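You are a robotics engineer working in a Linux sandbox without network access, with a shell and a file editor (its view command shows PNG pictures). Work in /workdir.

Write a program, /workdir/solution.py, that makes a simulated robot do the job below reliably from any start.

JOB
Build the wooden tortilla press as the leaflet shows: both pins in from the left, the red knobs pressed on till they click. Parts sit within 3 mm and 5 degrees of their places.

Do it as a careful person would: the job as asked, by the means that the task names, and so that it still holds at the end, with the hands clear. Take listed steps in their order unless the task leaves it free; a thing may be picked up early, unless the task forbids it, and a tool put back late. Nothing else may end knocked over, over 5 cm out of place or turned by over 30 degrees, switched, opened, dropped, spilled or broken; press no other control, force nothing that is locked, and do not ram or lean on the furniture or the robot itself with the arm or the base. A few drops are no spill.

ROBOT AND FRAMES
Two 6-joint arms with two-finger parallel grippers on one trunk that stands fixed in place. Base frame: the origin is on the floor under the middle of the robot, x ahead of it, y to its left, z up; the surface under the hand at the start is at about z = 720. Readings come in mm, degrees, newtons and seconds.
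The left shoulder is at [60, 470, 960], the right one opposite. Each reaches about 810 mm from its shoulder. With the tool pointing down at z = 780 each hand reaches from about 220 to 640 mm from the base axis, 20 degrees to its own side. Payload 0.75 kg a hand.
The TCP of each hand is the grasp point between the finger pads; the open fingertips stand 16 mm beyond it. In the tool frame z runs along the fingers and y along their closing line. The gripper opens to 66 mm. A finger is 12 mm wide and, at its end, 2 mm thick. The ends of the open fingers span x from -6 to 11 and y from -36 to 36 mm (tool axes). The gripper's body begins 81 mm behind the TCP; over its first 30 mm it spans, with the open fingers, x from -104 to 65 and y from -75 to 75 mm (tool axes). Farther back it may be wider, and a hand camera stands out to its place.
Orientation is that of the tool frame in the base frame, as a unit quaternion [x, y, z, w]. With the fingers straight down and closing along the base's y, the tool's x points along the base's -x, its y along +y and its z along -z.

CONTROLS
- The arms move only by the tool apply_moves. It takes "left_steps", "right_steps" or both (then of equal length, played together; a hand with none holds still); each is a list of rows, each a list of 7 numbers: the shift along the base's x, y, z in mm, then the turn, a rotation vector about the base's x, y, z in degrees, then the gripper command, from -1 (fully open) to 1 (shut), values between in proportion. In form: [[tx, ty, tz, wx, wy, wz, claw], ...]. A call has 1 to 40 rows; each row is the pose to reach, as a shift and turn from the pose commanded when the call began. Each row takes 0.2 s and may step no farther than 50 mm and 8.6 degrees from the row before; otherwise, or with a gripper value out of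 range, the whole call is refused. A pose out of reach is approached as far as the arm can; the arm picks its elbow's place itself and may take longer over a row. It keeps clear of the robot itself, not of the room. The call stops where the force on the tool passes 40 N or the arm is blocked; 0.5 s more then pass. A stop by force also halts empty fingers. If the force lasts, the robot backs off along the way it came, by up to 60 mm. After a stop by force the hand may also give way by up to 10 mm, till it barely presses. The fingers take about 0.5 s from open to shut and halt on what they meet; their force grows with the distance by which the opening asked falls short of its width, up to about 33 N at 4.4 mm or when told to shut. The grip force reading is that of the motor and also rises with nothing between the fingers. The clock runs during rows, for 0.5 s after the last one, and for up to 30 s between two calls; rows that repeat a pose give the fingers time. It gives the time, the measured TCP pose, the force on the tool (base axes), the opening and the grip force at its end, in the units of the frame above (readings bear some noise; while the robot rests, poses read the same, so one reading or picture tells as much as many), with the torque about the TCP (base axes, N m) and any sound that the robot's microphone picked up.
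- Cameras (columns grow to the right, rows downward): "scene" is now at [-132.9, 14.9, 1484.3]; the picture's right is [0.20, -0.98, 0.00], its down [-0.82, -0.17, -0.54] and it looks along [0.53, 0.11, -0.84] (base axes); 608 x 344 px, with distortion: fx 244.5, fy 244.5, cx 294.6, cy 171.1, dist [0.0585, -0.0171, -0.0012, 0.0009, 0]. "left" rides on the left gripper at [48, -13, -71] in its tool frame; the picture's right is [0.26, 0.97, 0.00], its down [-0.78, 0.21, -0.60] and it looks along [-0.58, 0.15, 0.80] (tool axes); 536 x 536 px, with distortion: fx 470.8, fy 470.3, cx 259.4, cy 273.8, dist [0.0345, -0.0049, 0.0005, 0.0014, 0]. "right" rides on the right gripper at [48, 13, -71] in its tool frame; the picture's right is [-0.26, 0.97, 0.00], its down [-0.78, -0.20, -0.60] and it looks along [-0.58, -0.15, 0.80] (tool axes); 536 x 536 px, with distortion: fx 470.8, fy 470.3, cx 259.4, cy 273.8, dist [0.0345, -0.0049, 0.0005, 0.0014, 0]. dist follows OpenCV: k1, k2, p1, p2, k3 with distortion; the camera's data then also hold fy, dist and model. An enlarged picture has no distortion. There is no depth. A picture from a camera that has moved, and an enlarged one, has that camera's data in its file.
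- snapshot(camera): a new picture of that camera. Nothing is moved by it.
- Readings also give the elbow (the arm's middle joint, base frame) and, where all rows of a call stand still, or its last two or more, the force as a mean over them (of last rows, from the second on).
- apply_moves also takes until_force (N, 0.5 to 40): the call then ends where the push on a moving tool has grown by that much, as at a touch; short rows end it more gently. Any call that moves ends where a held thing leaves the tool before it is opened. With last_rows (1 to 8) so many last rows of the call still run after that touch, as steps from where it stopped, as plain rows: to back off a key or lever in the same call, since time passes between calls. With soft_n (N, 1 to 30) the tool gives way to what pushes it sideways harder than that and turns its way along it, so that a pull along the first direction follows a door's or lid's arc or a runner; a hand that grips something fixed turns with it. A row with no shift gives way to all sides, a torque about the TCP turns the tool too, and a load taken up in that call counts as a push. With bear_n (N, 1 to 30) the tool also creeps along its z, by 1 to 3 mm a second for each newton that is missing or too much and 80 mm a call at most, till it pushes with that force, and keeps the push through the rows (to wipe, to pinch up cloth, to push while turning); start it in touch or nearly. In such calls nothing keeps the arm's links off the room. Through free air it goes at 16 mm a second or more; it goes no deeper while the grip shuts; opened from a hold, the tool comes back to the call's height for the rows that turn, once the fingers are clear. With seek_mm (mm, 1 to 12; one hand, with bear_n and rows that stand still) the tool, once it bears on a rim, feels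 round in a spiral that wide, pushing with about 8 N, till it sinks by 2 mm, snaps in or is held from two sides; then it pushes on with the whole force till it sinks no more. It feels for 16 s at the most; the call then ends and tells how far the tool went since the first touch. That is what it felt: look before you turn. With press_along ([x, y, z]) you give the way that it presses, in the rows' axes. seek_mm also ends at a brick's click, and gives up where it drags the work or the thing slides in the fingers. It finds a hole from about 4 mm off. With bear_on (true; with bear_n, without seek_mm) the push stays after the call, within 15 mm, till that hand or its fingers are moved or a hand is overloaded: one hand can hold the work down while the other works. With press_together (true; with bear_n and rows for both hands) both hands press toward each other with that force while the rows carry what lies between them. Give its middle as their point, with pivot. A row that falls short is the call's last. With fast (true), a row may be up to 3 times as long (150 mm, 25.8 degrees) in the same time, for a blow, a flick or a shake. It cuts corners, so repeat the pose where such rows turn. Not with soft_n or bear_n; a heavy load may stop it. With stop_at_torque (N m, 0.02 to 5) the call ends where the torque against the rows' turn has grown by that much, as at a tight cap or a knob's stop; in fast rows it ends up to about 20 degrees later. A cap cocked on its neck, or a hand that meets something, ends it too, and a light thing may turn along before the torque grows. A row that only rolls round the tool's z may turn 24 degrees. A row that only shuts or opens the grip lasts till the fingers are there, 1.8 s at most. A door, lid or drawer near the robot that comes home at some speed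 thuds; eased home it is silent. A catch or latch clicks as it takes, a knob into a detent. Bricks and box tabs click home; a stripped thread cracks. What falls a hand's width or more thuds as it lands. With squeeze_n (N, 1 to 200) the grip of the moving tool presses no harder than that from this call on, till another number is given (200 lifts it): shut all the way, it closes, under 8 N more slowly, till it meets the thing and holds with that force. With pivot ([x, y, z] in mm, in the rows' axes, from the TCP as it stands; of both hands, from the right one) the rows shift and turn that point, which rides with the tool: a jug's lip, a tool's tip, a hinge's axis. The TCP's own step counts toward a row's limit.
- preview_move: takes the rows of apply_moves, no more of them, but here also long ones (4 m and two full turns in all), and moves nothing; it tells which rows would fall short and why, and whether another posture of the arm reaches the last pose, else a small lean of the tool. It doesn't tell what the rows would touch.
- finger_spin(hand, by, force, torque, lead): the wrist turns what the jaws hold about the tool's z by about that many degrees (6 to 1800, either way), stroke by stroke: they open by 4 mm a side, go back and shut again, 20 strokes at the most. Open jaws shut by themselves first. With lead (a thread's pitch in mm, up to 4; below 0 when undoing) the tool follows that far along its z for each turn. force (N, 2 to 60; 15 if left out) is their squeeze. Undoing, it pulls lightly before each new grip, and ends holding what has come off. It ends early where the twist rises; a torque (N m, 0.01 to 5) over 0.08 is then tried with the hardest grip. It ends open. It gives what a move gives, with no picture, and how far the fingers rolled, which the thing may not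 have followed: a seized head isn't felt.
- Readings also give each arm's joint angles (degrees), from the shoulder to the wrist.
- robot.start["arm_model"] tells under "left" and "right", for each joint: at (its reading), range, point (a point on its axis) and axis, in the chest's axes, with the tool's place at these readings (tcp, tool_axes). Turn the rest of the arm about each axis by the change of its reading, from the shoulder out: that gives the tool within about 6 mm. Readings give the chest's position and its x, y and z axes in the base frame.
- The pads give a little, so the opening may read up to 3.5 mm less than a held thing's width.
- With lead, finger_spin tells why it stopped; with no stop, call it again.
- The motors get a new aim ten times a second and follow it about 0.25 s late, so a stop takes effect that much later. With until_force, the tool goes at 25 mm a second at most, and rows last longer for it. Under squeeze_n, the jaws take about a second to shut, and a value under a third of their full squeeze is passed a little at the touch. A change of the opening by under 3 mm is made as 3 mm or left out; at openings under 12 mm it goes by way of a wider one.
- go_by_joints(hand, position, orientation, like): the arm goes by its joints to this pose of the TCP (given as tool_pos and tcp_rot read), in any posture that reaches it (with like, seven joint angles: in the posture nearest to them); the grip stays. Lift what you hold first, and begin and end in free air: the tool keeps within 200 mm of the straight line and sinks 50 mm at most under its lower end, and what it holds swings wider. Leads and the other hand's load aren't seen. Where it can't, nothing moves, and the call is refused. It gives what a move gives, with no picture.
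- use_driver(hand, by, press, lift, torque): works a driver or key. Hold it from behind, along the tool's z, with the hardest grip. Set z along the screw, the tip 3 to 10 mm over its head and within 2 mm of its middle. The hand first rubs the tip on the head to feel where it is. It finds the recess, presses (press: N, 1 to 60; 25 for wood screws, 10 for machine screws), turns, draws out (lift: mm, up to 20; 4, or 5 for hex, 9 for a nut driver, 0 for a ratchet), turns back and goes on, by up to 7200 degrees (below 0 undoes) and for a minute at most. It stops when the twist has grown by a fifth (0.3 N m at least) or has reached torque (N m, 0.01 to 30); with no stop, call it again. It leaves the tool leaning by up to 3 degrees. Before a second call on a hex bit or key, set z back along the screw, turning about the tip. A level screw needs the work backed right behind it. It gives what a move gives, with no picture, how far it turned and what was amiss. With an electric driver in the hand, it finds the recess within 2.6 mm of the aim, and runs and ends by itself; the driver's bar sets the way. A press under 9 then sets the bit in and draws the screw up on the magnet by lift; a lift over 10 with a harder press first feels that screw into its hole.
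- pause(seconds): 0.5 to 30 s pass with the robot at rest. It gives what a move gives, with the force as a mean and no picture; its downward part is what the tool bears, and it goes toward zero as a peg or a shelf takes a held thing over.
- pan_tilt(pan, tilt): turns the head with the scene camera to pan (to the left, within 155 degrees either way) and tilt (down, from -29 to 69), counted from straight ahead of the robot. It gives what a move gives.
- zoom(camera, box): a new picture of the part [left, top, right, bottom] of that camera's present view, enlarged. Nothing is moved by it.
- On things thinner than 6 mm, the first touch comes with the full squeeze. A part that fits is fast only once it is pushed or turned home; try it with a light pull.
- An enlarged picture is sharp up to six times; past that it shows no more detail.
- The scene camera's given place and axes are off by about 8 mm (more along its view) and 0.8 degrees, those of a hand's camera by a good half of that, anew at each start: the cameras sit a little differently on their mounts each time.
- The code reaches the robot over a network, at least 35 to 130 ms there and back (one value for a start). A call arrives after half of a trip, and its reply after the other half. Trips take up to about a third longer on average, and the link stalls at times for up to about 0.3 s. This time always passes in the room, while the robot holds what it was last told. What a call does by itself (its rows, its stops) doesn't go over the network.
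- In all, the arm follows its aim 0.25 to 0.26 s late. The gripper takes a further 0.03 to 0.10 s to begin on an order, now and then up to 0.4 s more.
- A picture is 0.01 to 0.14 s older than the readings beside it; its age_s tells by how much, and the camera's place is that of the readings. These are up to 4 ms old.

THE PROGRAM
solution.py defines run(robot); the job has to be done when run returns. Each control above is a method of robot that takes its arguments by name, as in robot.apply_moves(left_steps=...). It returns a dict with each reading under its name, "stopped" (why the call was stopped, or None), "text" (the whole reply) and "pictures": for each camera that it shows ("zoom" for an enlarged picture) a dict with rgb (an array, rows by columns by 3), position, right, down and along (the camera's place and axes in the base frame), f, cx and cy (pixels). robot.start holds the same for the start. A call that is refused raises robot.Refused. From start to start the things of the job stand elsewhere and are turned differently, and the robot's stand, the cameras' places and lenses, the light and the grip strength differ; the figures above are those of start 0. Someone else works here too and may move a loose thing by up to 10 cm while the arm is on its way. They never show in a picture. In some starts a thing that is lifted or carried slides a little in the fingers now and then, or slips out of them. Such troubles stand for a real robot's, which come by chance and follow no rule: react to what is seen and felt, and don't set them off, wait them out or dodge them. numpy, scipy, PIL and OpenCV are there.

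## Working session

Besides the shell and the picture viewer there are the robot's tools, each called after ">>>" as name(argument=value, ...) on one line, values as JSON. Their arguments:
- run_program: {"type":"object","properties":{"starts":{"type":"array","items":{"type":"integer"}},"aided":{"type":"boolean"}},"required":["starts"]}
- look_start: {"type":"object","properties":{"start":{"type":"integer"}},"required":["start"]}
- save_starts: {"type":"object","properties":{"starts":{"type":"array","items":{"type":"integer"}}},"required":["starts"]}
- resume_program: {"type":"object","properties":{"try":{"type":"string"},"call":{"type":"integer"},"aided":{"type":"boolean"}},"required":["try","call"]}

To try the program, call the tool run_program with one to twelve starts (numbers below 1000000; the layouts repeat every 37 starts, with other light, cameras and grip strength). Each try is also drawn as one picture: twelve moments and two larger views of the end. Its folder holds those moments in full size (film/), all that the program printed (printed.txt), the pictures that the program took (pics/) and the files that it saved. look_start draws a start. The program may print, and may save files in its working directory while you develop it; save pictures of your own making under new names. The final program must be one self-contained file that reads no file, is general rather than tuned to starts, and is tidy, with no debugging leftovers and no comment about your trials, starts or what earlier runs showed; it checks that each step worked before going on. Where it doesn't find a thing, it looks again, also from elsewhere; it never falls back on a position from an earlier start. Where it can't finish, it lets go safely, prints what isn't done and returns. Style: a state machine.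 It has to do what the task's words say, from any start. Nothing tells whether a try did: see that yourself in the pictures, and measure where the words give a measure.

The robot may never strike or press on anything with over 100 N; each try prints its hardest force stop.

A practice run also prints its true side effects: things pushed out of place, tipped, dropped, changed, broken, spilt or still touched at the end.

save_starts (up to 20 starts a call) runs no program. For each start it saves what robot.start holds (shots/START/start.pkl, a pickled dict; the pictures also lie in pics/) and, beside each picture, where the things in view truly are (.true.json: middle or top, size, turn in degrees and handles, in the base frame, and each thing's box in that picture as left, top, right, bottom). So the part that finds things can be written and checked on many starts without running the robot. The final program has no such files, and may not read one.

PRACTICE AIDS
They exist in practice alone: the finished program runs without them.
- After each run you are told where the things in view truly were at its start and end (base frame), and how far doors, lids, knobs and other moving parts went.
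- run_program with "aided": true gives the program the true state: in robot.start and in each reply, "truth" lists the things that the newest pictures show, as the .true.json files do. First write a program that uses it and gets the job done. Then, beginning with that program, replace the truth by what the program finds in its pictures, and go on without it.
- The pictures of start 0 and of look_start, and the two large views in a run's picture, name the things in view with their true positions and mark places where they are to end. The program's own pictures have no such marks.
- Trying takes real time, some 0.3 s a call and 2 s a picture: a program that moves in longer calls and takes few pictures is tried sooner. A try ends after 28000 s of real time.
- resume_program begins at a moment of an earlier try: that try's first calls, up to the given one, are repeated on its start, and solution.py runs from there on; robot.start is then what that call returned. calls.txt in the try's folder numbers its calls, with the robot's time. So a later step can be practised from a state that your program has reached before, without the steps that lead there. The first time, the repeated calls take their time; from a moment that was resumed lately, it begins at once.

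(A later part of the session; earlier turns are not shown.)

```bash
cd /workdir; cat src/e_robot.py
```

```text
# ------------------------------------------------------------------------------------------------ clearance

MARGINS = {"knuckle": 3, "left": 7, "right": 7, "forearm": 10, "leaflet": 15, "shirt": 10, "platform": 2}


class Cluster:
    """Several posed shapes as one set of points and solids, for measuring clearances. Rough models get a margin."""

    def __init__(self, pieces):
        solids = [np.c_[normals @ T[:3, :3].T, -bounds - MARGINS.get(kind, 0) - normals @ T[:3, :3].T @ T[:3, 3]]
                  for kind, T in pieces for normals, bounds, *_ in SHAPES[kind].solids]
        planes = np.array([np.resize(solid, (max(map(len, solids)), 4)) for solid in solids], np.float32)
        self.normals, self.offsets = planes[..., :3].transpose(1, 0, 2), planes[..., 3].T[..., None]
        self.points = np.vstack([carry(T, SHAPES[kind].skin) for kind, T in pieces]).astype(np.float32)
        self.margins = np.concatenate([np.full(len(SHAPES[kind].skin), MARGINS.get(kind, 0), np.float32)
                                       for kind, _ in pieces])
        self.low, self.high = self.points.min(axis=0) - 45, self.points.max(axis=0) + 45

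    def distance(self, other, T):
        points = carry(T, other.points).astype(np.float32)
        close = np.all((points > self.low) & (points < self.high), axis=1)
        if not close.any():
            return 30.0
        points, margins = points[close], other.margins[close]
        middle, half = (points.max(axis=0) + points.min(axis=0)) / 2, np.ptp(points, axis=0) / 2
        near = (self.normals @ middle - np.abs(self.normals) @ half + self.offsets[..., 0]).max(axis=0) < 40
        gaps = (self.normals[:, near] @ points.T + self.offsets[:, near]).max(axis=0) - margins
        return float(gaps.min(initial=30.0))

    def clearance(self, other, T):
        """The gap, up to 30 mm, to another cluster that stands at the pose T."""
        return min(self.distance(other, T), other.distance(self, inv(T)))


# ------------------------------------------------------------------------------------------------ the robot

class Trouble(Exception):
    """A step has gone wrong in a way that a fresh look and another attempt may mend."""


WANDER = spread(0.8, 0.3)
PARK = {name: shifted(pointing(0, 0), (330, 470 * side, 990)) for name, side in SIDES.items()}


def reported_pose(reply, name):
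    T = pose(reply[name + "_tool_pos"])
    T[:3, :3] = Rotation.from_quat(reply[name + "_tcp_rot"]).as_matrix()
    return T


def jaw_poses(gap):
    return [pose(gap / 2 * Y), np.diag([1.0, -1, 1, 1]) @ pose(gap / 2 * Y)]


def hand_pieces(name, gap):
    return [(name, np.eye(4)), *((kind, T) for kind in ("finger", "knuckle") for T in jaw_poses(gap))]


@functools.cache
def empty_hand(name, gap):
    return Cluster(hand_pieces(name, gap))


class Arm:
    """One arm: where it truly is, and the commands that bring its soft, sticky joints to given angles."""

    # For each joint: by how much the command must usually lead it to move it down or up, and its N m for each degree.
    LEAD = np.array([[-0.17, 0.15], [-2.3, -0.2], [-0.65, 0.2], [-0.2, 0.15], [-0.35, 0.15], [-0.15, 0.15]])
    LEAD_RANGE = np.array([[1.0], [2.6], [1.9], [1.6], [1.6], [1.6]])
    STIFFNESS = np.array([3.25, 3.25, 3.4, 1.2, 1.2, 0.5])

    def __init__(self, name, belief, start):
        self.name, self.side, self.belief = name, SIDES[name], belief
        self.linkage = belief.add(Linkage(self.side), Linkage.SPREAD)
        self.tool = belief.add(Body(name, self.linkage), WANDER)
        mount = inv(reported_pose(start, name)) @ picture_pose(start["pictures"][name])
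        self.camera = belief.add(Body(None, self.tool, mount), spread(3.5, 0.35))
        self.sighted = False
        self.fingers = [belief.add(Body("finger", self.tool)) for _ in range(2)]
        for finger in self.fingers:
            belief.add(Body("knuckle", finger))
        self.forearm = belief.add(Body("forearm", self.tool))
        self.linkage.q = np.delete(start[name + "_joint angles"], 2)
        self.aim, self.opening, self.held, self.grasp = reported_pose(start, name), WIDE_OPEN, None, None
        self.lead, self.lead_doubt = self.LEAD.copy(), np.zeros((6, 2, 2))
        self.command, self.sense = self.q, np.zeros(6, int)
        self.unsettle(1.0)
        self.read(start)

    @property
    def q(self):
        return self.linkage.q

    @property
    def pose(self):
        return self.tool.pose

    def read(self, reply):
        """Takes in new readings. The part of the error that the joints do not explain changes as the hand travels."""
        angles, reported = np.delete(reply[self.name + "_joint angles"], 2), reported_pose(reply, self.name)
        rounded, weights = forward(self.side, angles), np.array([0.6, 0.6, 0.6, 0.7, 0.7, 0.7])
        miss = np.r_[reported[:3, 3] - rounded[:3, 3], turn_of(reported @ inv(rounded))] * weights
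        J = jacobian(self.side, angles, reported[:3, 3]) * weights[:, None]
        before, self.linkage.q = self.pose, angles + np.linalg.solve(J.T @ J + np.eye(6), J.T @ miss)
        distance, angle = apart(before, self.pose)
        if distance + angle > 0.5:
            self.belief.fade(self.tool, np.exp(-(distance + 3 * angle + 4) / 500), WANDER)
            self.unsettle((distance + 3 * angle) / 400)
        self.gap, self.force = reply[self.name + "_finger_gap"], np.array(reply[self.name + "_contact_force"])
        for finger, T in zip(self.fingers, jaw_poses(self.gap)):
            finger.local = T
        frames, _, tool = links(self.side, self.q)
        self.forearm.local = inv(tool) @ frames[3]

    def pose_at(self, q):
        return self.linkage.solve(q)[0] @ self.tool.local

    def joints_for(self, T, like=None, rounds=3):
        """The readings at which the tool truly has the pose T, or None."""
        error = inv(forward(self.side, self.q)) @ self.pose
        for turn in range(rounds):
            q = inverse(self.side, T @ inv(error), like)
            if q is None:
                return None
            if turn < rounds - 1:
                error = inv(forward(self.side, q)) @ self.pose_at(q)
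        return q if np.all((q > JOINT_LOW + 2) & (q < JOINT_HIGH - 2)) else None

    def strain(self, T):
        """How awkward a tool pose is: near full stretch, near a straight wrist or near a joint's limit."""
        q = self.joints_for(T, rounds=2) if T[2, 2] < 0 and wrist_reach(self.side, T) < 615 else None
        if q is None or q[2] < 31 or q[4] < 14:
            return np.inf
        margins = np.minimum(q - JOINT_LOW, JOINT_HIGH - q)
        if margins.min() < 4.5:
            return np.inf
        excess = np.clip([(66 - q[2]) / 15, (40 - q[4]) / 15, *(25 - margins) / 12], 0, None)
        return np.sum(excess**2) + (q[3] / 120) ** 2 + (q[5] / 150) ** 2

    def hand(self):
        """The gripper with its load, in the tool's axes."""
        load = [(self.held.kind, self.held.local)] if self.held else []
        return Cluster(hand_pieces(self.name, max(self.gap, self.opening)) + load)

    def line(self, *poses, step=12.0):
        """Joint angles, one set a row, along straight lines through the poses."""
        path, here = [self.q], self.pose
        for T in poses:
            distance, angle = apart(here, T)
            count = int(max(distance / step, angle * 4 / step)) + 1
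            for k in range(1, count + 1):
                path.append(self.joints_for(blend(here, T, k / count), path[-1]))
                if path[-1] is None:
                    raise Trouble(f"the {self.name} arm cannot reach along its line")
            here = T
        return path[1:]

    def swing(self, start, goal, step=32.0):
        """Joint angles, one set a row, of an even swing that starts and ends gently."""
        probes = [forward(self.side, start + share * (goal - start)) for share in np.linspace(0, 1, 7)]
        pace = max(max(distance / step, angle * 5 / step) for distance, angle in map(apart, probes, probes[1:]))
        count = int(7.5 * pace) + 1
        shares = np.arange(1, count + 1) / count
        return [start + (share - np.sin(2 * np.pi * share) / (9 * np.pi)) * (goal - start) for share in shares]

    def correction(self, T, nose, slack):
        """A short path that brings `nose`, a point in the tool's axes, to its place at the pose T.

        The wrist's joints move in jerks, so they stay where they are unless they are off by more than `slack`.
        """
        goal = self.joints_for(T, self.q)
        if goal is None:
            raise Trouble(f"a pose is out of the {self.name} arm's reach")
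        goal[3:] = np.where(np.abs(goal - self.q)[3:] > slack, goal[3:], self.q[3:])
        for _ in range(2):
            point = carry(self.pose_at(goal), nose)
            J = jacobian(self.side, goal, point)[:3, :3]
            goal[:3] += np.linalg.solve(J, carry(T, nose) - point)
        goal[:3] = np.where(np.abs(goal - self.q)[:3] * length(J.T) > 0.3, goal[:3], self.q[:3])
        count = int(apart(self.pose, self.pose_at(goal))[0] / 4) + 1
        return [self.q + (goal - self.q) * (k + 1) / count for k in range(count)]

    def circling(self, nose, way, radius):
        """A path that takes the nose round its place, across `way`, in a spiral that widens and narrows again."""
        steer = np.linalg.inv(jacobian(self.side, self.q, carry(self.pose, nose))[:3, :3])
        across = unit(np.cross(way, X if abs(way[0]) < 0.7 else Y))
        spiral = [carry(pose(turn=way * 36 * k), across) * min(k / 14, 1, (30 - k) / 5) for k in range(1, 31)]
        return [self.q + np.r_[steer @ point * radius, 0, 0, 0] for point in spiral]

    def commands(self, path, nose=FINGERTIP, force=0 * Z, share=1.0):
        """The commanded poses for a path along which the nose exerts a force.

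        A joint that moves is led by a share of its friction, after its slack is taken up.
        """
        commands, last, self.sense = [], self.q, np.zeros(6, int)
        torques = force @ jacobian(self.side, self.q, carry(self.pose, nose))[:3] / DEGREE / 1000
        middle = self.lead.mean(axis=1) + torques / self.STIFFNESS
        half = share * (self.lead[:, 1] - self.lead[:, 0]) / 2
        for q in path:
            self.sense = np.where(np.abs(q - last) > 0.005, np.sign(q - last), self.sense).astype(int)
            if not commands:
                commands.append(last + middle + 0.8 * self.sense * half)
            commands.append(q + middle + self.sense * half)
            last = q
        self.command = commands[-1]
        return [forward(self.side, np.clip(q, JOINT_LOW, JOINT_HIGH)) for q in commands]

    def unsettle(self, share):
        """The joints' leads change with the posture and the load."""
        drift = np.array([0.06, 0.6, 0.4, 0.08, 0.15, 0.05])
        self.lead_doubt += drift[:, None, None] ** 2 * min(share, 1) * [[1, 0.5], [0.5, 1]]

    def learn(self):
        """After a move in free air, each joint that moved has stopped where its lead just fails to move it on."""
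        for joint in np.flatnonzero(self.sense):
            way, doubt = int(self.sense[joint] > 0), self.lead_doubt[joint]
            gain = doubt[way] / (doubt[way, way] + (0.08, 0.12, 0.14, 0.25, 0.25, 0.25)[joint] ** 2)
            surprise = self.command[joint] - self.q[joint] - self.lead[joint, way]
            most = (0.5, 1.5, 1.0, 1.2, 1.2, 1.2)[joint]
            self.lead[joint] += gain * np.clip(surprise, -most, most)
            self.lead[joint].sort()
            doubt -= np.outer(gain, doubt[way])
        self.lead = np.clip(self.lead, self.LEAD - self.LEAD_RANGE, self.LEAD + self.LEAD_RANGE)
        self.unsettle(0.01)

    def rows(self, poses):
        claw = float(np.clip(1 - 2 * self.opening / WIDE_OPEN, -1, 1))
        rows = [[*map(float, T[:3, 3] - self.aim[:3, 3]), *map(float, turn_of(T @ inv(self.aim))), claw] for T in poses]
        self.aim = poses[-1]
        return rows


class Rig:
    """The robot with its belief about the room: moving, looking, and keeping the two in step."""

    def __init__(self, robot):
        self.robot, self.belief = robot, Belief()
        self.room = Body()
        self.eye = self.belief.add(Body(None, self.room), spread(8, 0.6))
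        self.belief.add(Body("platform", self.room))
        self.arms = [Arm(name, self.belief, robot.start) for name in SIDES]
        self.left, self.right = self.arms
        self.lenses = {name: {"size": picture["rgb"].shape[1::-1]}
                       | {key: picture[key] for key in ("f", "cx", "cy", "dist")}
                       for name, picture in robot.start["pictures"].items()}
        self.heard = ""

    def call(self, name, **arguments):
        reply = getattr(self.robot, name)(**arguments)
        if "left_tool_pos" in reply:
            for arm in self.arms:
                arm.read(reply)
        self.heard += reply["text"]
        return reply

    def anchor(self):
        """Makes the commanded poses known ones, which hold the arms where they are."""
        for arm in self.arms:
            q = np.clip(arm.q + arm.lead.mean(axis=1), JOINT_LOW, JOINT_HIGH)
            arm.aim, arm.sense = forward(arm.side, q), np.zeros(6, int)
            try:
                self.call("go_by_joints", hand=arm.name, like=np.insert(q, 2, 0).tolist(),
                          position=arm.aim[:3, 3].tolist(),
                          orientation=Rotation.from_matrix(arm.aim[:3, :3]).as_quat().tolist())
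            except self.robot.Refused:
                arm.aim = forward(arm.side, arm.q)  # A call that was stopped leaves the command about there.

    def send(self, plans):
        """Plays commanded poses, a list for each arm, in rows that keep to the limits. False if they were cut short."""
        count = max(map(len, plans.values()))
        rows, last = {arm: [] for arm in plans}, {arm: arm.aim for arm in plans}
        for k in range(count):
            goal = {arm: poses[min(k, len(poses) - 1)] for arm, poses in plans.items()}
            strides = [apart(last[arm], goal[arm]) for arm in plans]
            parts = 1 + int(max(max(distance / 48, angle / 8.3) for distance, angle in strides))
            for arm in plans:
                rows[arm] += [blend(last[arm], goal[arm], (part + 1) / parts) for part in range(parts)]
            last = goal
        for first in range(0, max(map(len, rows.values())), 40):
            steps = {arm.name + "_steps": arm.rows(rows[arm][first:first + 40]) for arm in plans}
            reply = self.call("apply_moves", **steps)
            if reply["stopped"] or "out of reach" in reply["text"]:
                self.anchor()
                return False
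        return True

    def move(self, paths, pushes=None):
        """Moves arms along their paths of joint angles. `pushes` gives nose, force and lead for those in touch."""
        pushes = pushes or {}
        plans = {arm: arm.commands(path, *pushes.get(arm, ())) for arm, path in paths.items()}
        done = self.send({arm: poses + poses[-1:] for arm, poses in plans.items()})
        for arm in paths:
            if done and arm not in pushes:
                arm.learn()
        return done

    def grip(self, arm, opening):
        """Opens or shuts the jaws while the arm holds still."""
        arm.opening = opening
        self.move({arm: [arm.q] * 2})

    def follow(self, arm, *poses, step=12.0):
        """Moves the tool through free air along straight lines."""
        if not self.move({arm: arm.line(*poses, step=step)}):
            raise Trouble(f"the {arm.name} hand met something")

    def settle(self, arm, T, nose=FINGERTIP, tolerance=1.0, way=0 * Z, free=True):
        """Brings a point of the tool to its place at the pose T.

        Errors along `way` count less. A tool that is not free may be in touch with something.
        """
        if apart(arm.pose, T)[0] > 12:
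            self.follow(arm, T)
        for turn in range(9 if free else 3):
            miss, slack = carry(T, nose) - carry(arm.pose, nose), (0.3 + 0.3 * tolerance) * (1 + turn / 3)
            path = arm.correction(T, nose, slack)
            wrist_rests = np.all(path[-1][3:] == arm.q[3:])
            if wrist_rests and length(miss - 0.7 * (miss @ way) * way) < tolerance * (1 + turn / 8):
                break
            if not self.move({arm: path}, None if free else {arm: ()}):
                raise Trouble(f"the {arm.name} hand met something")

    def press(self, goals, first, most, tolerance=0.8):
        """Brings noses to their places against resistance; `goals` gives each arm's pose, nose and way.

        The force added rises from `first` to `most` newtons as needed; an arm that has arrived relaxes, lest it
        creep on. Gives the distance that is still lacking.
        """
        forces, behind = dict.fromkeys(goals, first), goals
        while True:
            paths = {arm: arm.correction(T, nose, 1.5) if arm in behind else [arm.q]
                     for arm, (T, nose, _) in goals.items()}
            pushes = {arm: (nose, forces[arm] * way * (arm in behind)) for arm, (_, nose, way) in goals.items()}
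            done = self.move(paths, pushes)
            lacking = {arm: (carry(T, nose) - carry(arm.pose, nose)) @ way for arm, (T, nose, way) in goals.items()}
            behind = {arm: goal for arm, goal in goals.items() if lacking[arm] > tolerance}
            if not done or not behind or any(forces[arm] >= most for arm in behind):
                return max(lacking.values())
            for arm in behind:
                forces[arm] = min(most, forces[arm] + np.clip(0.8 * lacking[arm], 1, 4) / len(goals))

    def other(self, arm):
        return self.right if arm is self.left else self.left

    def clutter(self, without, more=(), but=None):
        """The solids, less one and less all that ride on the bodies `without`, and further pairs of kind and pose."""
        bodies = [body for body in self.belief.solids([but]) if not any(map(body.rides_on, without))]
        return Cluster([*((body.kind, body.pose) for body in bodies), *more])

    def route(self, arm, goal):
        """A path to the joint angles `goal` that stays clear of everything, over higher ground if need be."""
        hand, clutter, ends, best = arm.hand(), self.clutter([arm.tool]), (arm.q, goal), (-np.inf, None)
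        poses = [arm.pose_at(q) for q in ends]
        room = [clutter.clearance(hand, T) for T in poses]
        for lifts in ((0, 0), (40, 0), (0, 40), (40, 40), (90, 40), (40, 90), (90, 90), (160, 160), (240, 240)):
            above = [self.raised(arm, q, T, lift) for q, T, lift in zip(ends, poses, lifts) if lift]
            stops = [ends[0], *above, ends[1]]
            path = [q for a, b in zip(stops, stops[1:]) for q in arm.swing(a, b)]
            spare = np.inf
            for a, b in zip([arm.q] + path, path):
                for T in (arm.pose_at((a + b) / 2), arm.pose_at(b)):
                    need = min(20, *(gap + 0.15 * apart(T, end)[0] - 1 for gap, end in zip(room, poses)))
                    spare = min(spare, clutter.clearance(hand, T) - need)
                if spare < min(best[0], 0):
                    break
            if spare >= 0:
                return path
            best = max(best, (spare, path), key=lambda option: option[0])
        if best[0] < -15:
            raise Trouble(f"the {arm.name} hand has no clear way")
        return best[1]

    @staticmethod
    def raised(arm, q, T, lift):
        """The joint angles for a pose higher up, drawn toward the shoulder as far as the reach demands."""
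        inward = unit((shoulder(arm.side) - T[:3, 3]) * (1, 1, 0))
        for back in range(0, 200, 10):
            above = shifted(T, lift * Z + back * inward)
            if wrist_reach(arm.side, above) < 590 and (joints := arm.joints_for(above, q, 2)) is not None:
                return joints
        return q

    def work_free(self, arm):
        """Takes a hand with its load out of a tight place: straight up, or on a slant where something is overhead."""
        hand, clutter, poses = arm.hand(), self.clutter([arm.tool]), [arm.pose]
        steps = [20 * Z, *(carry(pose(turn=heading * Z), (16, 0, 10)) for heading in range(0, 360, 45))]
        while len(poses) < 10 and clutter.clearance(hand, poses[-1]) < 6:
            options = [T for step in steps if arm.joints_for(T := shifted(poses[-1], step)) is not None]
            poses.append(max(options, key=lambda T: clutter.clearance(hand, T) + T[2, 3] / 7, default=poses[-1]))
        if len(poses) > 1:
            self.follow(arm, *poses[1:], step=8)

    def travel(self, arm, T):
        """Takes the tool to a pose by a clear route."""
        goal = arm.joints_for(T)
        if goal is None:
            raise Trouble(f"a pose is out of the {arm.name} arm's reach")
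        if not self.move({arm: self.route(arm, goal)}):
            raise Trouble(f"the {arm.name} hand met something on its way")

    def park(self, *arms):
        """Takes hands to their places at the sides. One that is hemmed in tries again when the other has gone."""
        for turn, arm in enumerate([*arms, *arms[:-1]]):
            try:
                if apart(arm.pose, PARK[arm.name])[0] > 40:
                    self.travel(arm, PARK[arm.name])
            except Trouble:
                if turn >= len(arms) - 1:
                    raise

    def turn_head(self, pan, tilt):
        self.call("pan_tilt", pan=pan, tilt=tilt)
        picture = self.call("zoom", camera="scene", box=[0, 0, *self.lenses["scene"]["size"]])["pictures"]["zoom"]
        self.belief.put(self.eye, self.room, picture_pose(picture), spread(8, 0.6))

    def shoot(self, arm=None, at=None, width=np.inf):
        """A view of an arm's camera, or of the head's, enlarged till it is about `width` mm high round a point."""
        name, camera = (arm.name, arm.camera) if arm else ("scene", self.eye)
        lens = self.lenses[name]
        size = np.array(lens["size"], float)
        box, middle = size, size / 2
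        if at is not None:
            local = carry(inv(camera.pose), at)
            box = size * np.clip(width * lens["f"] / local[2] / size[1], 1 / 6, 1)
            slope = local[:2] / local[2]
            middle = slope * (1 + lens["dist"][0] * slope @ slope) * lens["f"] + (lens["cx"], lens["cy"])
            middle = np.clip(middle, box / 2, size - box / 2)
        reply = self.call("zoom", camera=name, box=np.r_[middle - box / 2, middle + box / 2].round(1).tolist())
        view = View(reply["pictures"]["zoom"], camera)
        view.pose = camera.pose
        return view

    def look(self, views, bodies):
        """Updates the belief with the views. Gives the share of edges found for each body and all that ride on it.

        Bodies that are not where they should be are left out of the update; those out of sight are not listed.
        """
        saved, shares = self.belief.save(), {}
        bodies = [body for body in bodies if body.known]
        for _ in range(3):
            found = self.belief.fit(views, bodies) if bodies else {}
            for body in bodies:
                counts = np.reshape([result for (_, other), result in found.items() if other.rides_on(body)], (-1, 2))
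                if counts[:, 0].sum() >= 15:
                    shares[body] = float(np.average(counts[:, 1], weights=counts[:, 0]))
            missing = [body for body in bodies if shares.get(body, 1) < 0.25]
            if not missing:
                break
            bodies = [body for body in bodies if body not in missing]
            self.belief.restore(saved)
        return shares

    def fit_camera_mount(self, arm, view):
        """Finds how the camera sits on the hand, from the open fingers in its view."""
        saved = self.belief.save()
        for step in (1.5, 0.7, 0.3):
            search, shifts = Search(self.belief, [view], self.belief.bodies, step), step * grid((-9,) * 3, (9,) * 3, 1)
            merit = sum(search.rate("finger", finger.pose, shifts)[0] for finger in arm.fingers)
            merit -= (length(shifts) / 40) ** 2
            arm.camera.local = shifted(arm.camera.local, -shifts[merit.argmax()] @ arm.pose[:3, :3])
            view.pose = arm.camera.pose
        found = self.belief.fit([view], arm.fingers, [0])
        if len(found) == 2 and min(share for _, share in found.values()) > 0.6:
            return True
        self.belief.restore(saved)
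        view.pose = arm.camera.pose
        return False

    def vantage(self, arm, at, sight, distance, keep_off=()):
        """A free and easy tool pose from which the camera has a clear view of a point, about along `sight`.

        `keep_off` lists further pairs of kind and pose to stay clear of.
        """
        axis, options = unit(np.array([0, -0.15, 1])), []
        for heading, lean, roll in itertools.product(range(0, 360, 30), (10, 25, 40), range(0, 360, 30)):
            rotation = pointing(heading, lean, roll)
            camera = rotation @ arm.camera.local
            miss = np.arccos(np.clip(camera[:3, :3] @ axis @ unit(np.array(sight, float)), -1, 1)) / DEGREE
            if miss < 40:
                T = shifted(rotation, at - carry(camera, axis * distance))
                options.append((arm.strain(T) + (miss / 12) ** 2 + apart(T, arm.pose)[1] / 90, T))
        hand, clutter = arm.hand(), self.clutter([arm.tool], keep_off)
        for cost, T in sorted(options, key=lambda option: option[0]):
            if cost < np.inf and clutter.clearance(hand, T) > 22:
                return T
        return None
```

```bash
cd /workdir; cat src/d_search.py src/g_grasps.py; cat dev/undef.py
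```

```text
# ------------------------------------------------------------------------------------------------ searching for a thing

def grid(low, high, step):
    lines = [np.linspace(a, b, int(round((b - a) / step)) + 1) for a, b in zip(low, high)]
    return np.stack(np.meshgrid(*lines, indexing="ij"), axis=-1).reshape(-1, len(low))


# Points inside each thing, by the colour that they should show. The most telling colour comes first.
PATCHES = {
    "block": {"brown": grid((-12, -7, 4), (12, 7, 40), 12)},
    "post": {"brown": grid((-12, -11, 4), (12, 11, 76), 18)},
    "bar": {"maroon": grid((-47, -11, 0), (47, 11, 0), 11)},
    "lid": {"pale": grid((-88, -76, 12), (58, 76, 12), 36)},
    "lever": {"green": grid((56, -6, 0), (108, 6, 0), 12), "pale": grid((-108, -6, 0), (40, 6, 0), 12)},
    "base": {"pale": grid((-110, -75, -4), (110, 75, -4), 40), "red": grid((-120, -52, -13.6), (-120, 52, -13.6), 13)},
    "pin": {"dark": grid((-5, 3, -5), (5, 11, 5), 5)},
    "knob": {"red": grid((-5, -15, -5), (5, -4, 5), 5)},
    "finger": {"black": grid((-1, 3, -20), (7, 3, 10), 5)}}


class Search:
    """Rates guesses at a body's pose by the edges and colours in some views; what others hide counts for nothing."""

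    CELL = 4

    def __init__(self, belief, views, without, coarse):
        self.views, self.coarse = views, coarse
        self.depths = {view: self.depth_map(belief, view, without) for view in views}

    def depth_map(self, belief, view, without):
        columns, rows = (np.arange(self.CELL / 2, size + self.CELL, self.CELL) for size in view.size)
        pixels = np.stack(np.meshgrid(columns, rows), axis=-1)
        rays = unit(np.c_[(pixels.reshape(-1, 2) - view.centre) / view.focus, np.ones(len(rows) * len(columns))])
        depth = np.full(len(rays), np.inf)
        for body in belief.solids(without):
            if body.kind != "board":
                camera = inv(body.pose) @ view.pose
                depth = np.minimum(depth, SHAPES[body.kind].cast(camera[:3, 3], rays @ camera[:3, :3].T))
        return cv2.erode(depth.reshape(len(rows), len(columns)).astype(np.float32), np.ones((2, 2)))

    def shows(self, view, points):
        pixels = view.project(points)
        column, row = np.moveaxis((pixels.clip(0, view.size - 1) / self.CELL).astype(int), -1, 0)
        return pixels, view.inside(pixels) & (length(points - view.pose[:3, 3]) < self.depths[view][row, column] + 8)

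    def tinted(self, colour, points):
        """Which points could lie inside a thing of this colour, by the views that show them."""
        support, doubt = np.zeros(len(points)), np.zeros(len(points))
        for view in self.views:
            pixels, shown = self.shows(view, points)
            match = np.max([view.colours(pixels + aside, colour) for aside in grid((-4, -4), (4, 4), 4)], axis=0)
            support, doubt = support + shown * match, doubt + shown * (1 - match)
        return (support > 0.5) & (doubt < 0.5 * support)

    def rate(self, kind, T, shifts):
        """For the pose T moved by each shift: the evidence for it, and how many views' worth of it is in sight."""
        shape, merit, seen = SHAPES[kind], np.zeros(len(shifts)), np.zeros(len(shifts))
        cells = np.floor((shifts - shifts.min(axis=0)) / 60)
        for cell in np.unique(cells, axis=0):
            group = np.flatnonzero((cells == cell).all(axis=1))
            middle = shifts[group].mean(axis=0)
            here, aside = shifted(T, middle), (shifts[group] - middle)[:, None]
            for view in self.views:
                eye = carry(inv(here), view.pose[:3, 3])
                points, chosen = shape.contour(eye)
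                chosen = np.flatnonzero(chosen)
                chosen = chosen[::max(1, len(chosen) // 90)]
                chosen = chosen[~shape.hides(eye, points[chosen])]
                if not len(chosen):
                    continue
                points = carry(here, points[chosen])
                normals = view.normals(points, shape.tangents[chosen] @ here[:3, :3].T)
                pixels, shown = self.shows(view, points + aside)
                outline = view.outlines(pixels, normals, 1.5 / (self.coarse * view.scale(points.mean(axis=0))))
                merit[group] += np.mean(shown * (outline - 0.25), axis=1)
                seen[group] += shown.mean(axis=1)
                for colour, patch in PATCHES[kind].items():
                    pixels, shown = self.shows(view, carry(here, patch) + aside)
                    merit[group] += np.mean(shown * (view.colours(pixels, colour) - 0.7), axis=1) / len(PATCHES[kind])
        return merit, seen

    def weigh(self, body, share):
        """The same for a fitted body, with the share of its edges that the fit has found."""
        merit, seen = (value[0] for value in self.rate(body.kind, body.pose, np.zeros((1, 3))))
        return merit + (share - 0.6) * seen, seen



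# ------------------------------------------------------------------------------------------------ planning grasps

MAKESHIFT = 12  # A hold as poor as this only serves to move a part to where it can be taken better.
# Where a part can be pinched: the closing axis, the width, the point between the pads, and how poor a hold that is.
GRIPS = {"block": [(X, 32, (0, 0, 28), 0), (Y, 22, (0, 0, 28), 0.5), (Z, 58, (0, 0, 15), 3),
                   (X, 32, (0, 0, 8), 6), (Y, 22, (0, 0, 8), 6)],
         "post": [(X, 32, (0, 0, 52), 0), (Y, 30, (0, 0, 48), 0.3)],
         "lid": [(Y, 40, (-11, 0, 29), 0)],
         "bar": [(Y, 32, (0, 0, 0), 0), (Y, 32, (22, 0, 0), 1.5), (Y, 32, (42, 0, 0), 6), (Z, 14, (0, 0, 0), 1)],
         "lever": [(Y, 24, (0, 0, 0), 0), (Z, 24, (0, 0, 0), 1), *((Y, 24, (x, 0, 0), MAKESHIFT) for x in (-70, 70))],
         "pin": [(X, 22, (0, 8, 0), 0), (X, 10, (0, -25, 0), 2)],
         "knob": [(X, 22, (0, -10, 0), 0), (Y, 19, (0, -9.5, 0), 2)]}
# A loose part may be met a little askew, so that the jaws turn it as they shut: the tool's turns about the vertical and
# about its own x, and their cost.
SKEWS = [(0, 0, 0), *((sign * yaw, sign * tilt, cost)
                      for yaw, tilt, cost in ((15, 0, 2.5), (30, 0, 6), (0, 10, 4)) for sign in (1, -1))]
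# The tool's angles round the closing axis, and their cost. Those in between serve at the edge of the reach.
ANGLES = [*((angle, 0) for angle in range(0, 360, 15)),
          *((angle + more, 3) for angle in range(45, 360, 90) for more in (-6, 6))]
LIFTS = [40 * Z, 18 * Z]
# The tool's rotations for a push with the fingertips, and for one with the flat of a finger, upright, from either side.
POKES = [pointing(heading, lean, roll)
         for heading in range(0, 360, 15) for lean in (10, 14, 18, 24, 32, 45, 58) for roll in range(0, 360, 15)]
FLATS = {side: [turned(-lean * Y, -23 * side * X) @ pointing(0, 0, roll)
                for lean in range(0, 50, 5) for roll in (0, 180)] for side in SIDES.values()}


class Grasp:
    """The tool's pose in a part's axes, the width between the pads, and how poor a hold it is."""

    def __init__(self, T, width, cost=0.0, family=None):
        self.pose, self.width, self.cost, self.family = T, width, cost, family


@functools.cache
def grasps(kind):
    found, seen = [], set()
    for (across, width, point, cost), sign, (angle, extra) in itertools.product(GRIPS[kind], (1, -1), ANGLES):
        T, along = pose(point), carry(pose(turn=angle * across), np.roll(across, 1))
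        T[:3, :3] = np.c_[np.cross(sign * across, along), sign * across, along]
        family = min(tuple((S @ T).round(2).ravel()) for S in SYMMETRIES[kind])
        if family not in seen:
            seen.add(family)
            found += [Grasp(T @ pose(depth * Z - FINGERTIP), width, cost + extra + (11 - depth) / 5, family)
                      for depth in (11, 8, 5.5, 3.5, 1.5)]
    return found


def standoff(kind, T):
    """How far the tool, at the pose T in a part's axes, has to draw back for the fingers to be well clear of it."""
    points = carry(inv(T), SHAPES[kind].skin)
    return max(35.0, FINGERTIP[2] + 12 - points[np.abs(points[:, 0] - FINGERTIP[0]) < 20, 2].min(initial=0))


class Stance(NamedTuple):
    """An arm at a part: the part's pose, the tool's pose, and how wide the jaws can open there."""
    cost: float
    arm: Arm
    grasp: Grasp
    part: np.ndarray
    tool: np.ndarray
    opening: float

    @property
    def price(self):
        return self.cost + self.grasp.cost


class Planner:
    """Finds grasps that suit a part both where it lies and where it has to go."""

    def __init__(self, rig, bench, part):
        self.bench, self.part, self.kind = bench, part, part.kind
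        self.clutter = rig.clutter([part, *(arm.tool for arm in rig.arms)])
        self.itself = Cluster([(part.kind, np.eye(4))])

    @staticmethod
    def effort(arm, T, offsets):
        lean = np.arccos(np.clip(-T[2, 2], -1, 1)) / DEGREE
        if lean > 72 or (strain := arm.strain(T)) == np.inf:
            return np.inf
        return (strain + arm.strain(shifted(T, offsets[0]))) / 2 + (lean / 50) ** 2

    def stance(self, arm, grasp, T, offsets, skews=SKEWS[:1], least=1.8):
        """The best way to have the part at the pose T, or at one that looks the same, and carry it by the offsets."""
        options, best = [], None
        for S, (yaw, tilt, penalty) in itertools.product(SYMMETRIES[self.kind], skews):
            askew = grasp.pose @ pose(10 * Z, yaw * (T @ S @ grasp.pose)[2, :3] + tilt * X) @ pose(-10 * Z)
            options.append((penalty + self.effort(arm, T @ S @ askew, offsets), T @ S, askew))
        for cost, part, askew in sorted(options, key=lambda option: option[0])[:8]:
            tool, back = part @ askew, standoff(self.kind, askew)
            if cost >= (best.cost if best else np.inf) or arm.strain(tool @ pose(-back * Z)) == np.inf:
                continue
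            for play in (14, 8) if np.allclose(askew, grasp.pose) else (30, 20):
                opening = min(grasp.width + play, WIDE_OPEN)
                opened, shut = empty_hand(arm.name, opening), empty_hand(arm.name, grasp.width)
                checks = [(self.clutter, opened, tool), (self.itself, opened, askew),
                          *((self.clutter, opened, tool @ pose(-share * back * Z)) for share in (0.4, 1)),
                          *((self.clutter, shut, shifted(tool, offset)) for offset in (0 * Z, *offsets))]
                room = 30.0
                for cluster, hand, where in checks:
                    room = min(room, cluster.clearance(hand, where)) if room >= least else room
                total = cost + 0.6 * max(6 - room, 0) + 2 * max(2 - room, 0)
                if room >= least and total < (best.cost if best else np.inf):
                    best = Stance(total, arm, grasp, part, tool, opening)
        return best

    def stances(self, arms, T, offsets, skews=SKEWS[:1], least=1.8):
        found = (self.stance(arm, grasp, T, offsets, skews, least) for arm in arms for grasp in grasps(self.kind))
        return {(stance.arm, stance.grasp): stance for stance in found if stance}

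    @staticmethod
    def blindness(stance, nose, way):
        """How badly the hand's camera sees the part's nose go in."""
        camera = stance.tool @ stance.arm.camera.local
        sight = unit(carry(stance.part, nose) - camera[:3, 3])
        return 2 * max(abs(sight @ way) - 0.6, 0) + 4 * (sight @ camera[:3, 2] < 0.87)

    def direct(self, picks, places, nose, way):
        """The cost and the stance at the pick of the best grasp that serves at both ends."""
        options = [(pick.price + places[key].cost + self.blindness(places[key], nose, way), pick)
                   for key, pick in picks.items() if key in places]
        return min(options, key=lambda option: option[0], default=(np.inf, None))

    def rests(self):
        """Poses in which the part could wait for another grasp, in its old place or on the table, and their cost."""
        board, rolls = self.bench.board, self.kind in ("pin", "knob")
        for T in (board.pose @ pose(place) for place in STOCK[self.kind] if self.kind not in ("block", "post")):
            if not self.bench.overlaps(self.part, T):
                yield T, 0.0
        for (x, y), up in itertools.product(((350, 190), (350, -190), (340, 330), (340, -330)), UPWARD[self.kind]):
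            for T in resting_poses(self.kind, up, 30):
                penalty = carry(T, SHAPES[self.kind].middle)[2] / 20 + (4 if rolls and up[2] else 0)
                T = board.pose @ shifted(T, (x - board.at[0], y, -BOARD_THICKNESS))
                if self.clutter.clearance(self.itself, shifted(T, 12 * Z)) > 10:
                    yield T, penalty

    def staged(self, picks, places):
        """The best way by a rest on the table: its cost, the stance at the pick and the stance at the rest."""
        def families(stances):
            found = {}
            for stance in sorted(stances, key=lambda stance: stance.price):
                found.setdefault((stance.arm, stance.grasp.family), []).append(stance)
            return list(found.values())[:24]

        def legs(groups, T):
            variants = [T @ S for S in SYMMETRIES[self.kind][::max(1, len(SYMMETRIES[self.kind]) // 8)]]
            efforts = [min(self.effort(group[0].arm, V @ group[0].grasp.pose, LIFTS) for V in variants)
                       for group in groups]
            return sorted(((group[0].price + effort, group) for group, effort in zip(groups, efforts)),
                          key=lambda leg: leg[0])

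        def checked(options, T):
            for stance in (stance for cost, group in options[:8] if cost < np.inf for stance in group):
                if rest := self.stance(stance.arm, stance.grasp, T, LIFTS):
                    return stance.price + rest.cost, stance, rest
            return np.inf, None, None

        picks, places, best = families(picks), families(places), (np.inf, None, None)
        options = []
        for T, penalty in self.rests():
            if picks and (first := legs(picks, T))[0][0] < np.inf:
                second = legs(places, T)
                options.append((penalty + first[0][0] + (second[0][0] if places else 0), penalty, T, first, second))
        for least, penalty, T, first, second in sorted(options, key=lambda option: option[0]):
            if least >= best[0]:
                break
            cost, pick, rest = checked(first, T)
            cost += penalty + (checked(second, T)[0] if places else 0)
            best = min(best, (cost, pick, rest), key=lambda option: option[0])
        return best


def touching(rig, arm, body, point, way, ahead, keep_off, rotations):
    """A tool pose in which shut fingers touch a body near a point, ready to push along `way` and go on by `ahead`."""
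    hand, target = empty_hand(arm.name, 0), Cluster([(body.kind, body.pose)])
    tools, options, best = [arm.tool for arm in rig.arms], [], (np.inf, None)
    clutter, fixed = rig.clutter(tools, keep_off, body), rig.clutter([*tools, body])
    for rotation in rotations:
        T = shifted(rotation, point - carry(rotation, FINGERTIP))
        if (square := rotation[:3, 2] @ way) > -0.13 and (strain := arm.strain(T)) < np.inf:
            options.append(((strain + arm.strain(shifted(T, ahead))) / 2 + 4 * (1 - square), T))
    for cost, T in sorted(options, key=lambda option: option[0]):
        if cost >= best[0]:
            break
        back = 0.0
        while back < 15 and (gap := target.clearance(hand, shifted(T, -back * way))) < -0.2:
            back -= gap
        T = shifted(T, -back * way)
        onward = [fixed.clearance(hand, shifted(T, ahead * k / 5)) for k in range(1, 6) if ahead.any()]
        room = min([clutter.clearance(hand, T), *onward])
        if back < 15 and room > 0.5 and clutter.clearance(hand, shifted(T, -6 * way)) > -1:
            best = min(best, (cost + back / 4 + 0.6 * max(8 - room, 0), T), key=lambda option: option[0])
    if best[1] is None:
        raise Trouble(f"the {arm.name} fingers cannot get at the {body.kind}")
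    return best[1]
"undefined and unused global names in the final program"
import ast,glob,builtins,symtable,re
src=''.join(open(f).read() for f in sorted(glob.glob('/workdir/src/[a-y]_*.py')))
top=symtable.symtable(src,'s','exec'); defined={s.get_name() for s in top.get_symbols() if s.is_assigned() or s.is_imported() or s.is_namespace()}
def walk(t):
    for s in t.get_symbols():
        if s.is_global() and s.is_referenced() and s.get_name() not in defined and not hasattr(builtins,s.get_name()): print('undefined',s.get_name(),'in',t.get_name())
        if t.get_type()=='function' and s.is_local() and s.is_assigned() and not s.is_referenced() and s.get_name()!='_' and not any(s.get_name() in [x.get_name() for x in c.get_symbols()] for c in t.get_children()): print('unused local',s.get_name(),'in',t.get_name())
    for c in t.get_children(): walk(c)
walk(top)
tree=ast.parse(src)
for name in sorted(defined|{n.name for n in ast.walk(tree) if isinstance(n,ast.FunctionDef)}):
    if len(re.findall(r'\b%s\b'%name,src))<2 and not name.startswith('__'): print('unused',name)
attrs={n.attr for n in ast.walk(tree) if isinstance(n,ast.Attribute) and isinstance(n.ctx,ast.Store)}|{n.name for n in ast.walk(tree) if isinstance(n,ast.FunctionDef)}|{t.id for c in ast.walk(tree) if isinstance(c,ast.ClassDef) for n in c.body for t in (n.targets if isinstance(n,ast.Assign) else [n.target] if isinstance(n,ast.AnnAssign) else []) if isinstance(t,ast.Name)}
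for n in ast.walk(tree):
    if isinstance(n,ast.Attribute) and isinstance(n.value,ast.Name) and n.value.id in('self','rig','bench','arm','belief') and n.attr not in attrs: print('attr?',n.value.id,n.attr,n.lineno)
print('longest line',max(map(len,src.split('\n'))),'lines',src.count('\n'))
```

```bash
cd /workdir; cat src/[a-y]_*.py > solution.py; python3 -m py_compile solution.py && (cd dev; python3 undef.py); cp -r src dev/src_044; cp solution.py dev/final_044.py; grep -n -i -E "open\(|pickle|truth|_DEV|imwrite|start [0-9]" solution.py; wc solution.py
```

```text
unused local xx in outlines
unused local xy in outlines
unused local yy in outlines
unused local pixels in tinted
unused local steer in circling
unused local across in circling
unused local claw in rows
unused local last in send
unused local k in send
unused local first in send
unused local wide in find_base
unused local deviations in find_in_hand
unused local width in grasps
unused local cost in grasps
unused local extra in grasps
unused local variants in legs
unused local fixed in touching
unused local before in shove
unused local pieces in post_watcher
longest line 120 lines 2769
  2769  18110 147182 solution.py
```

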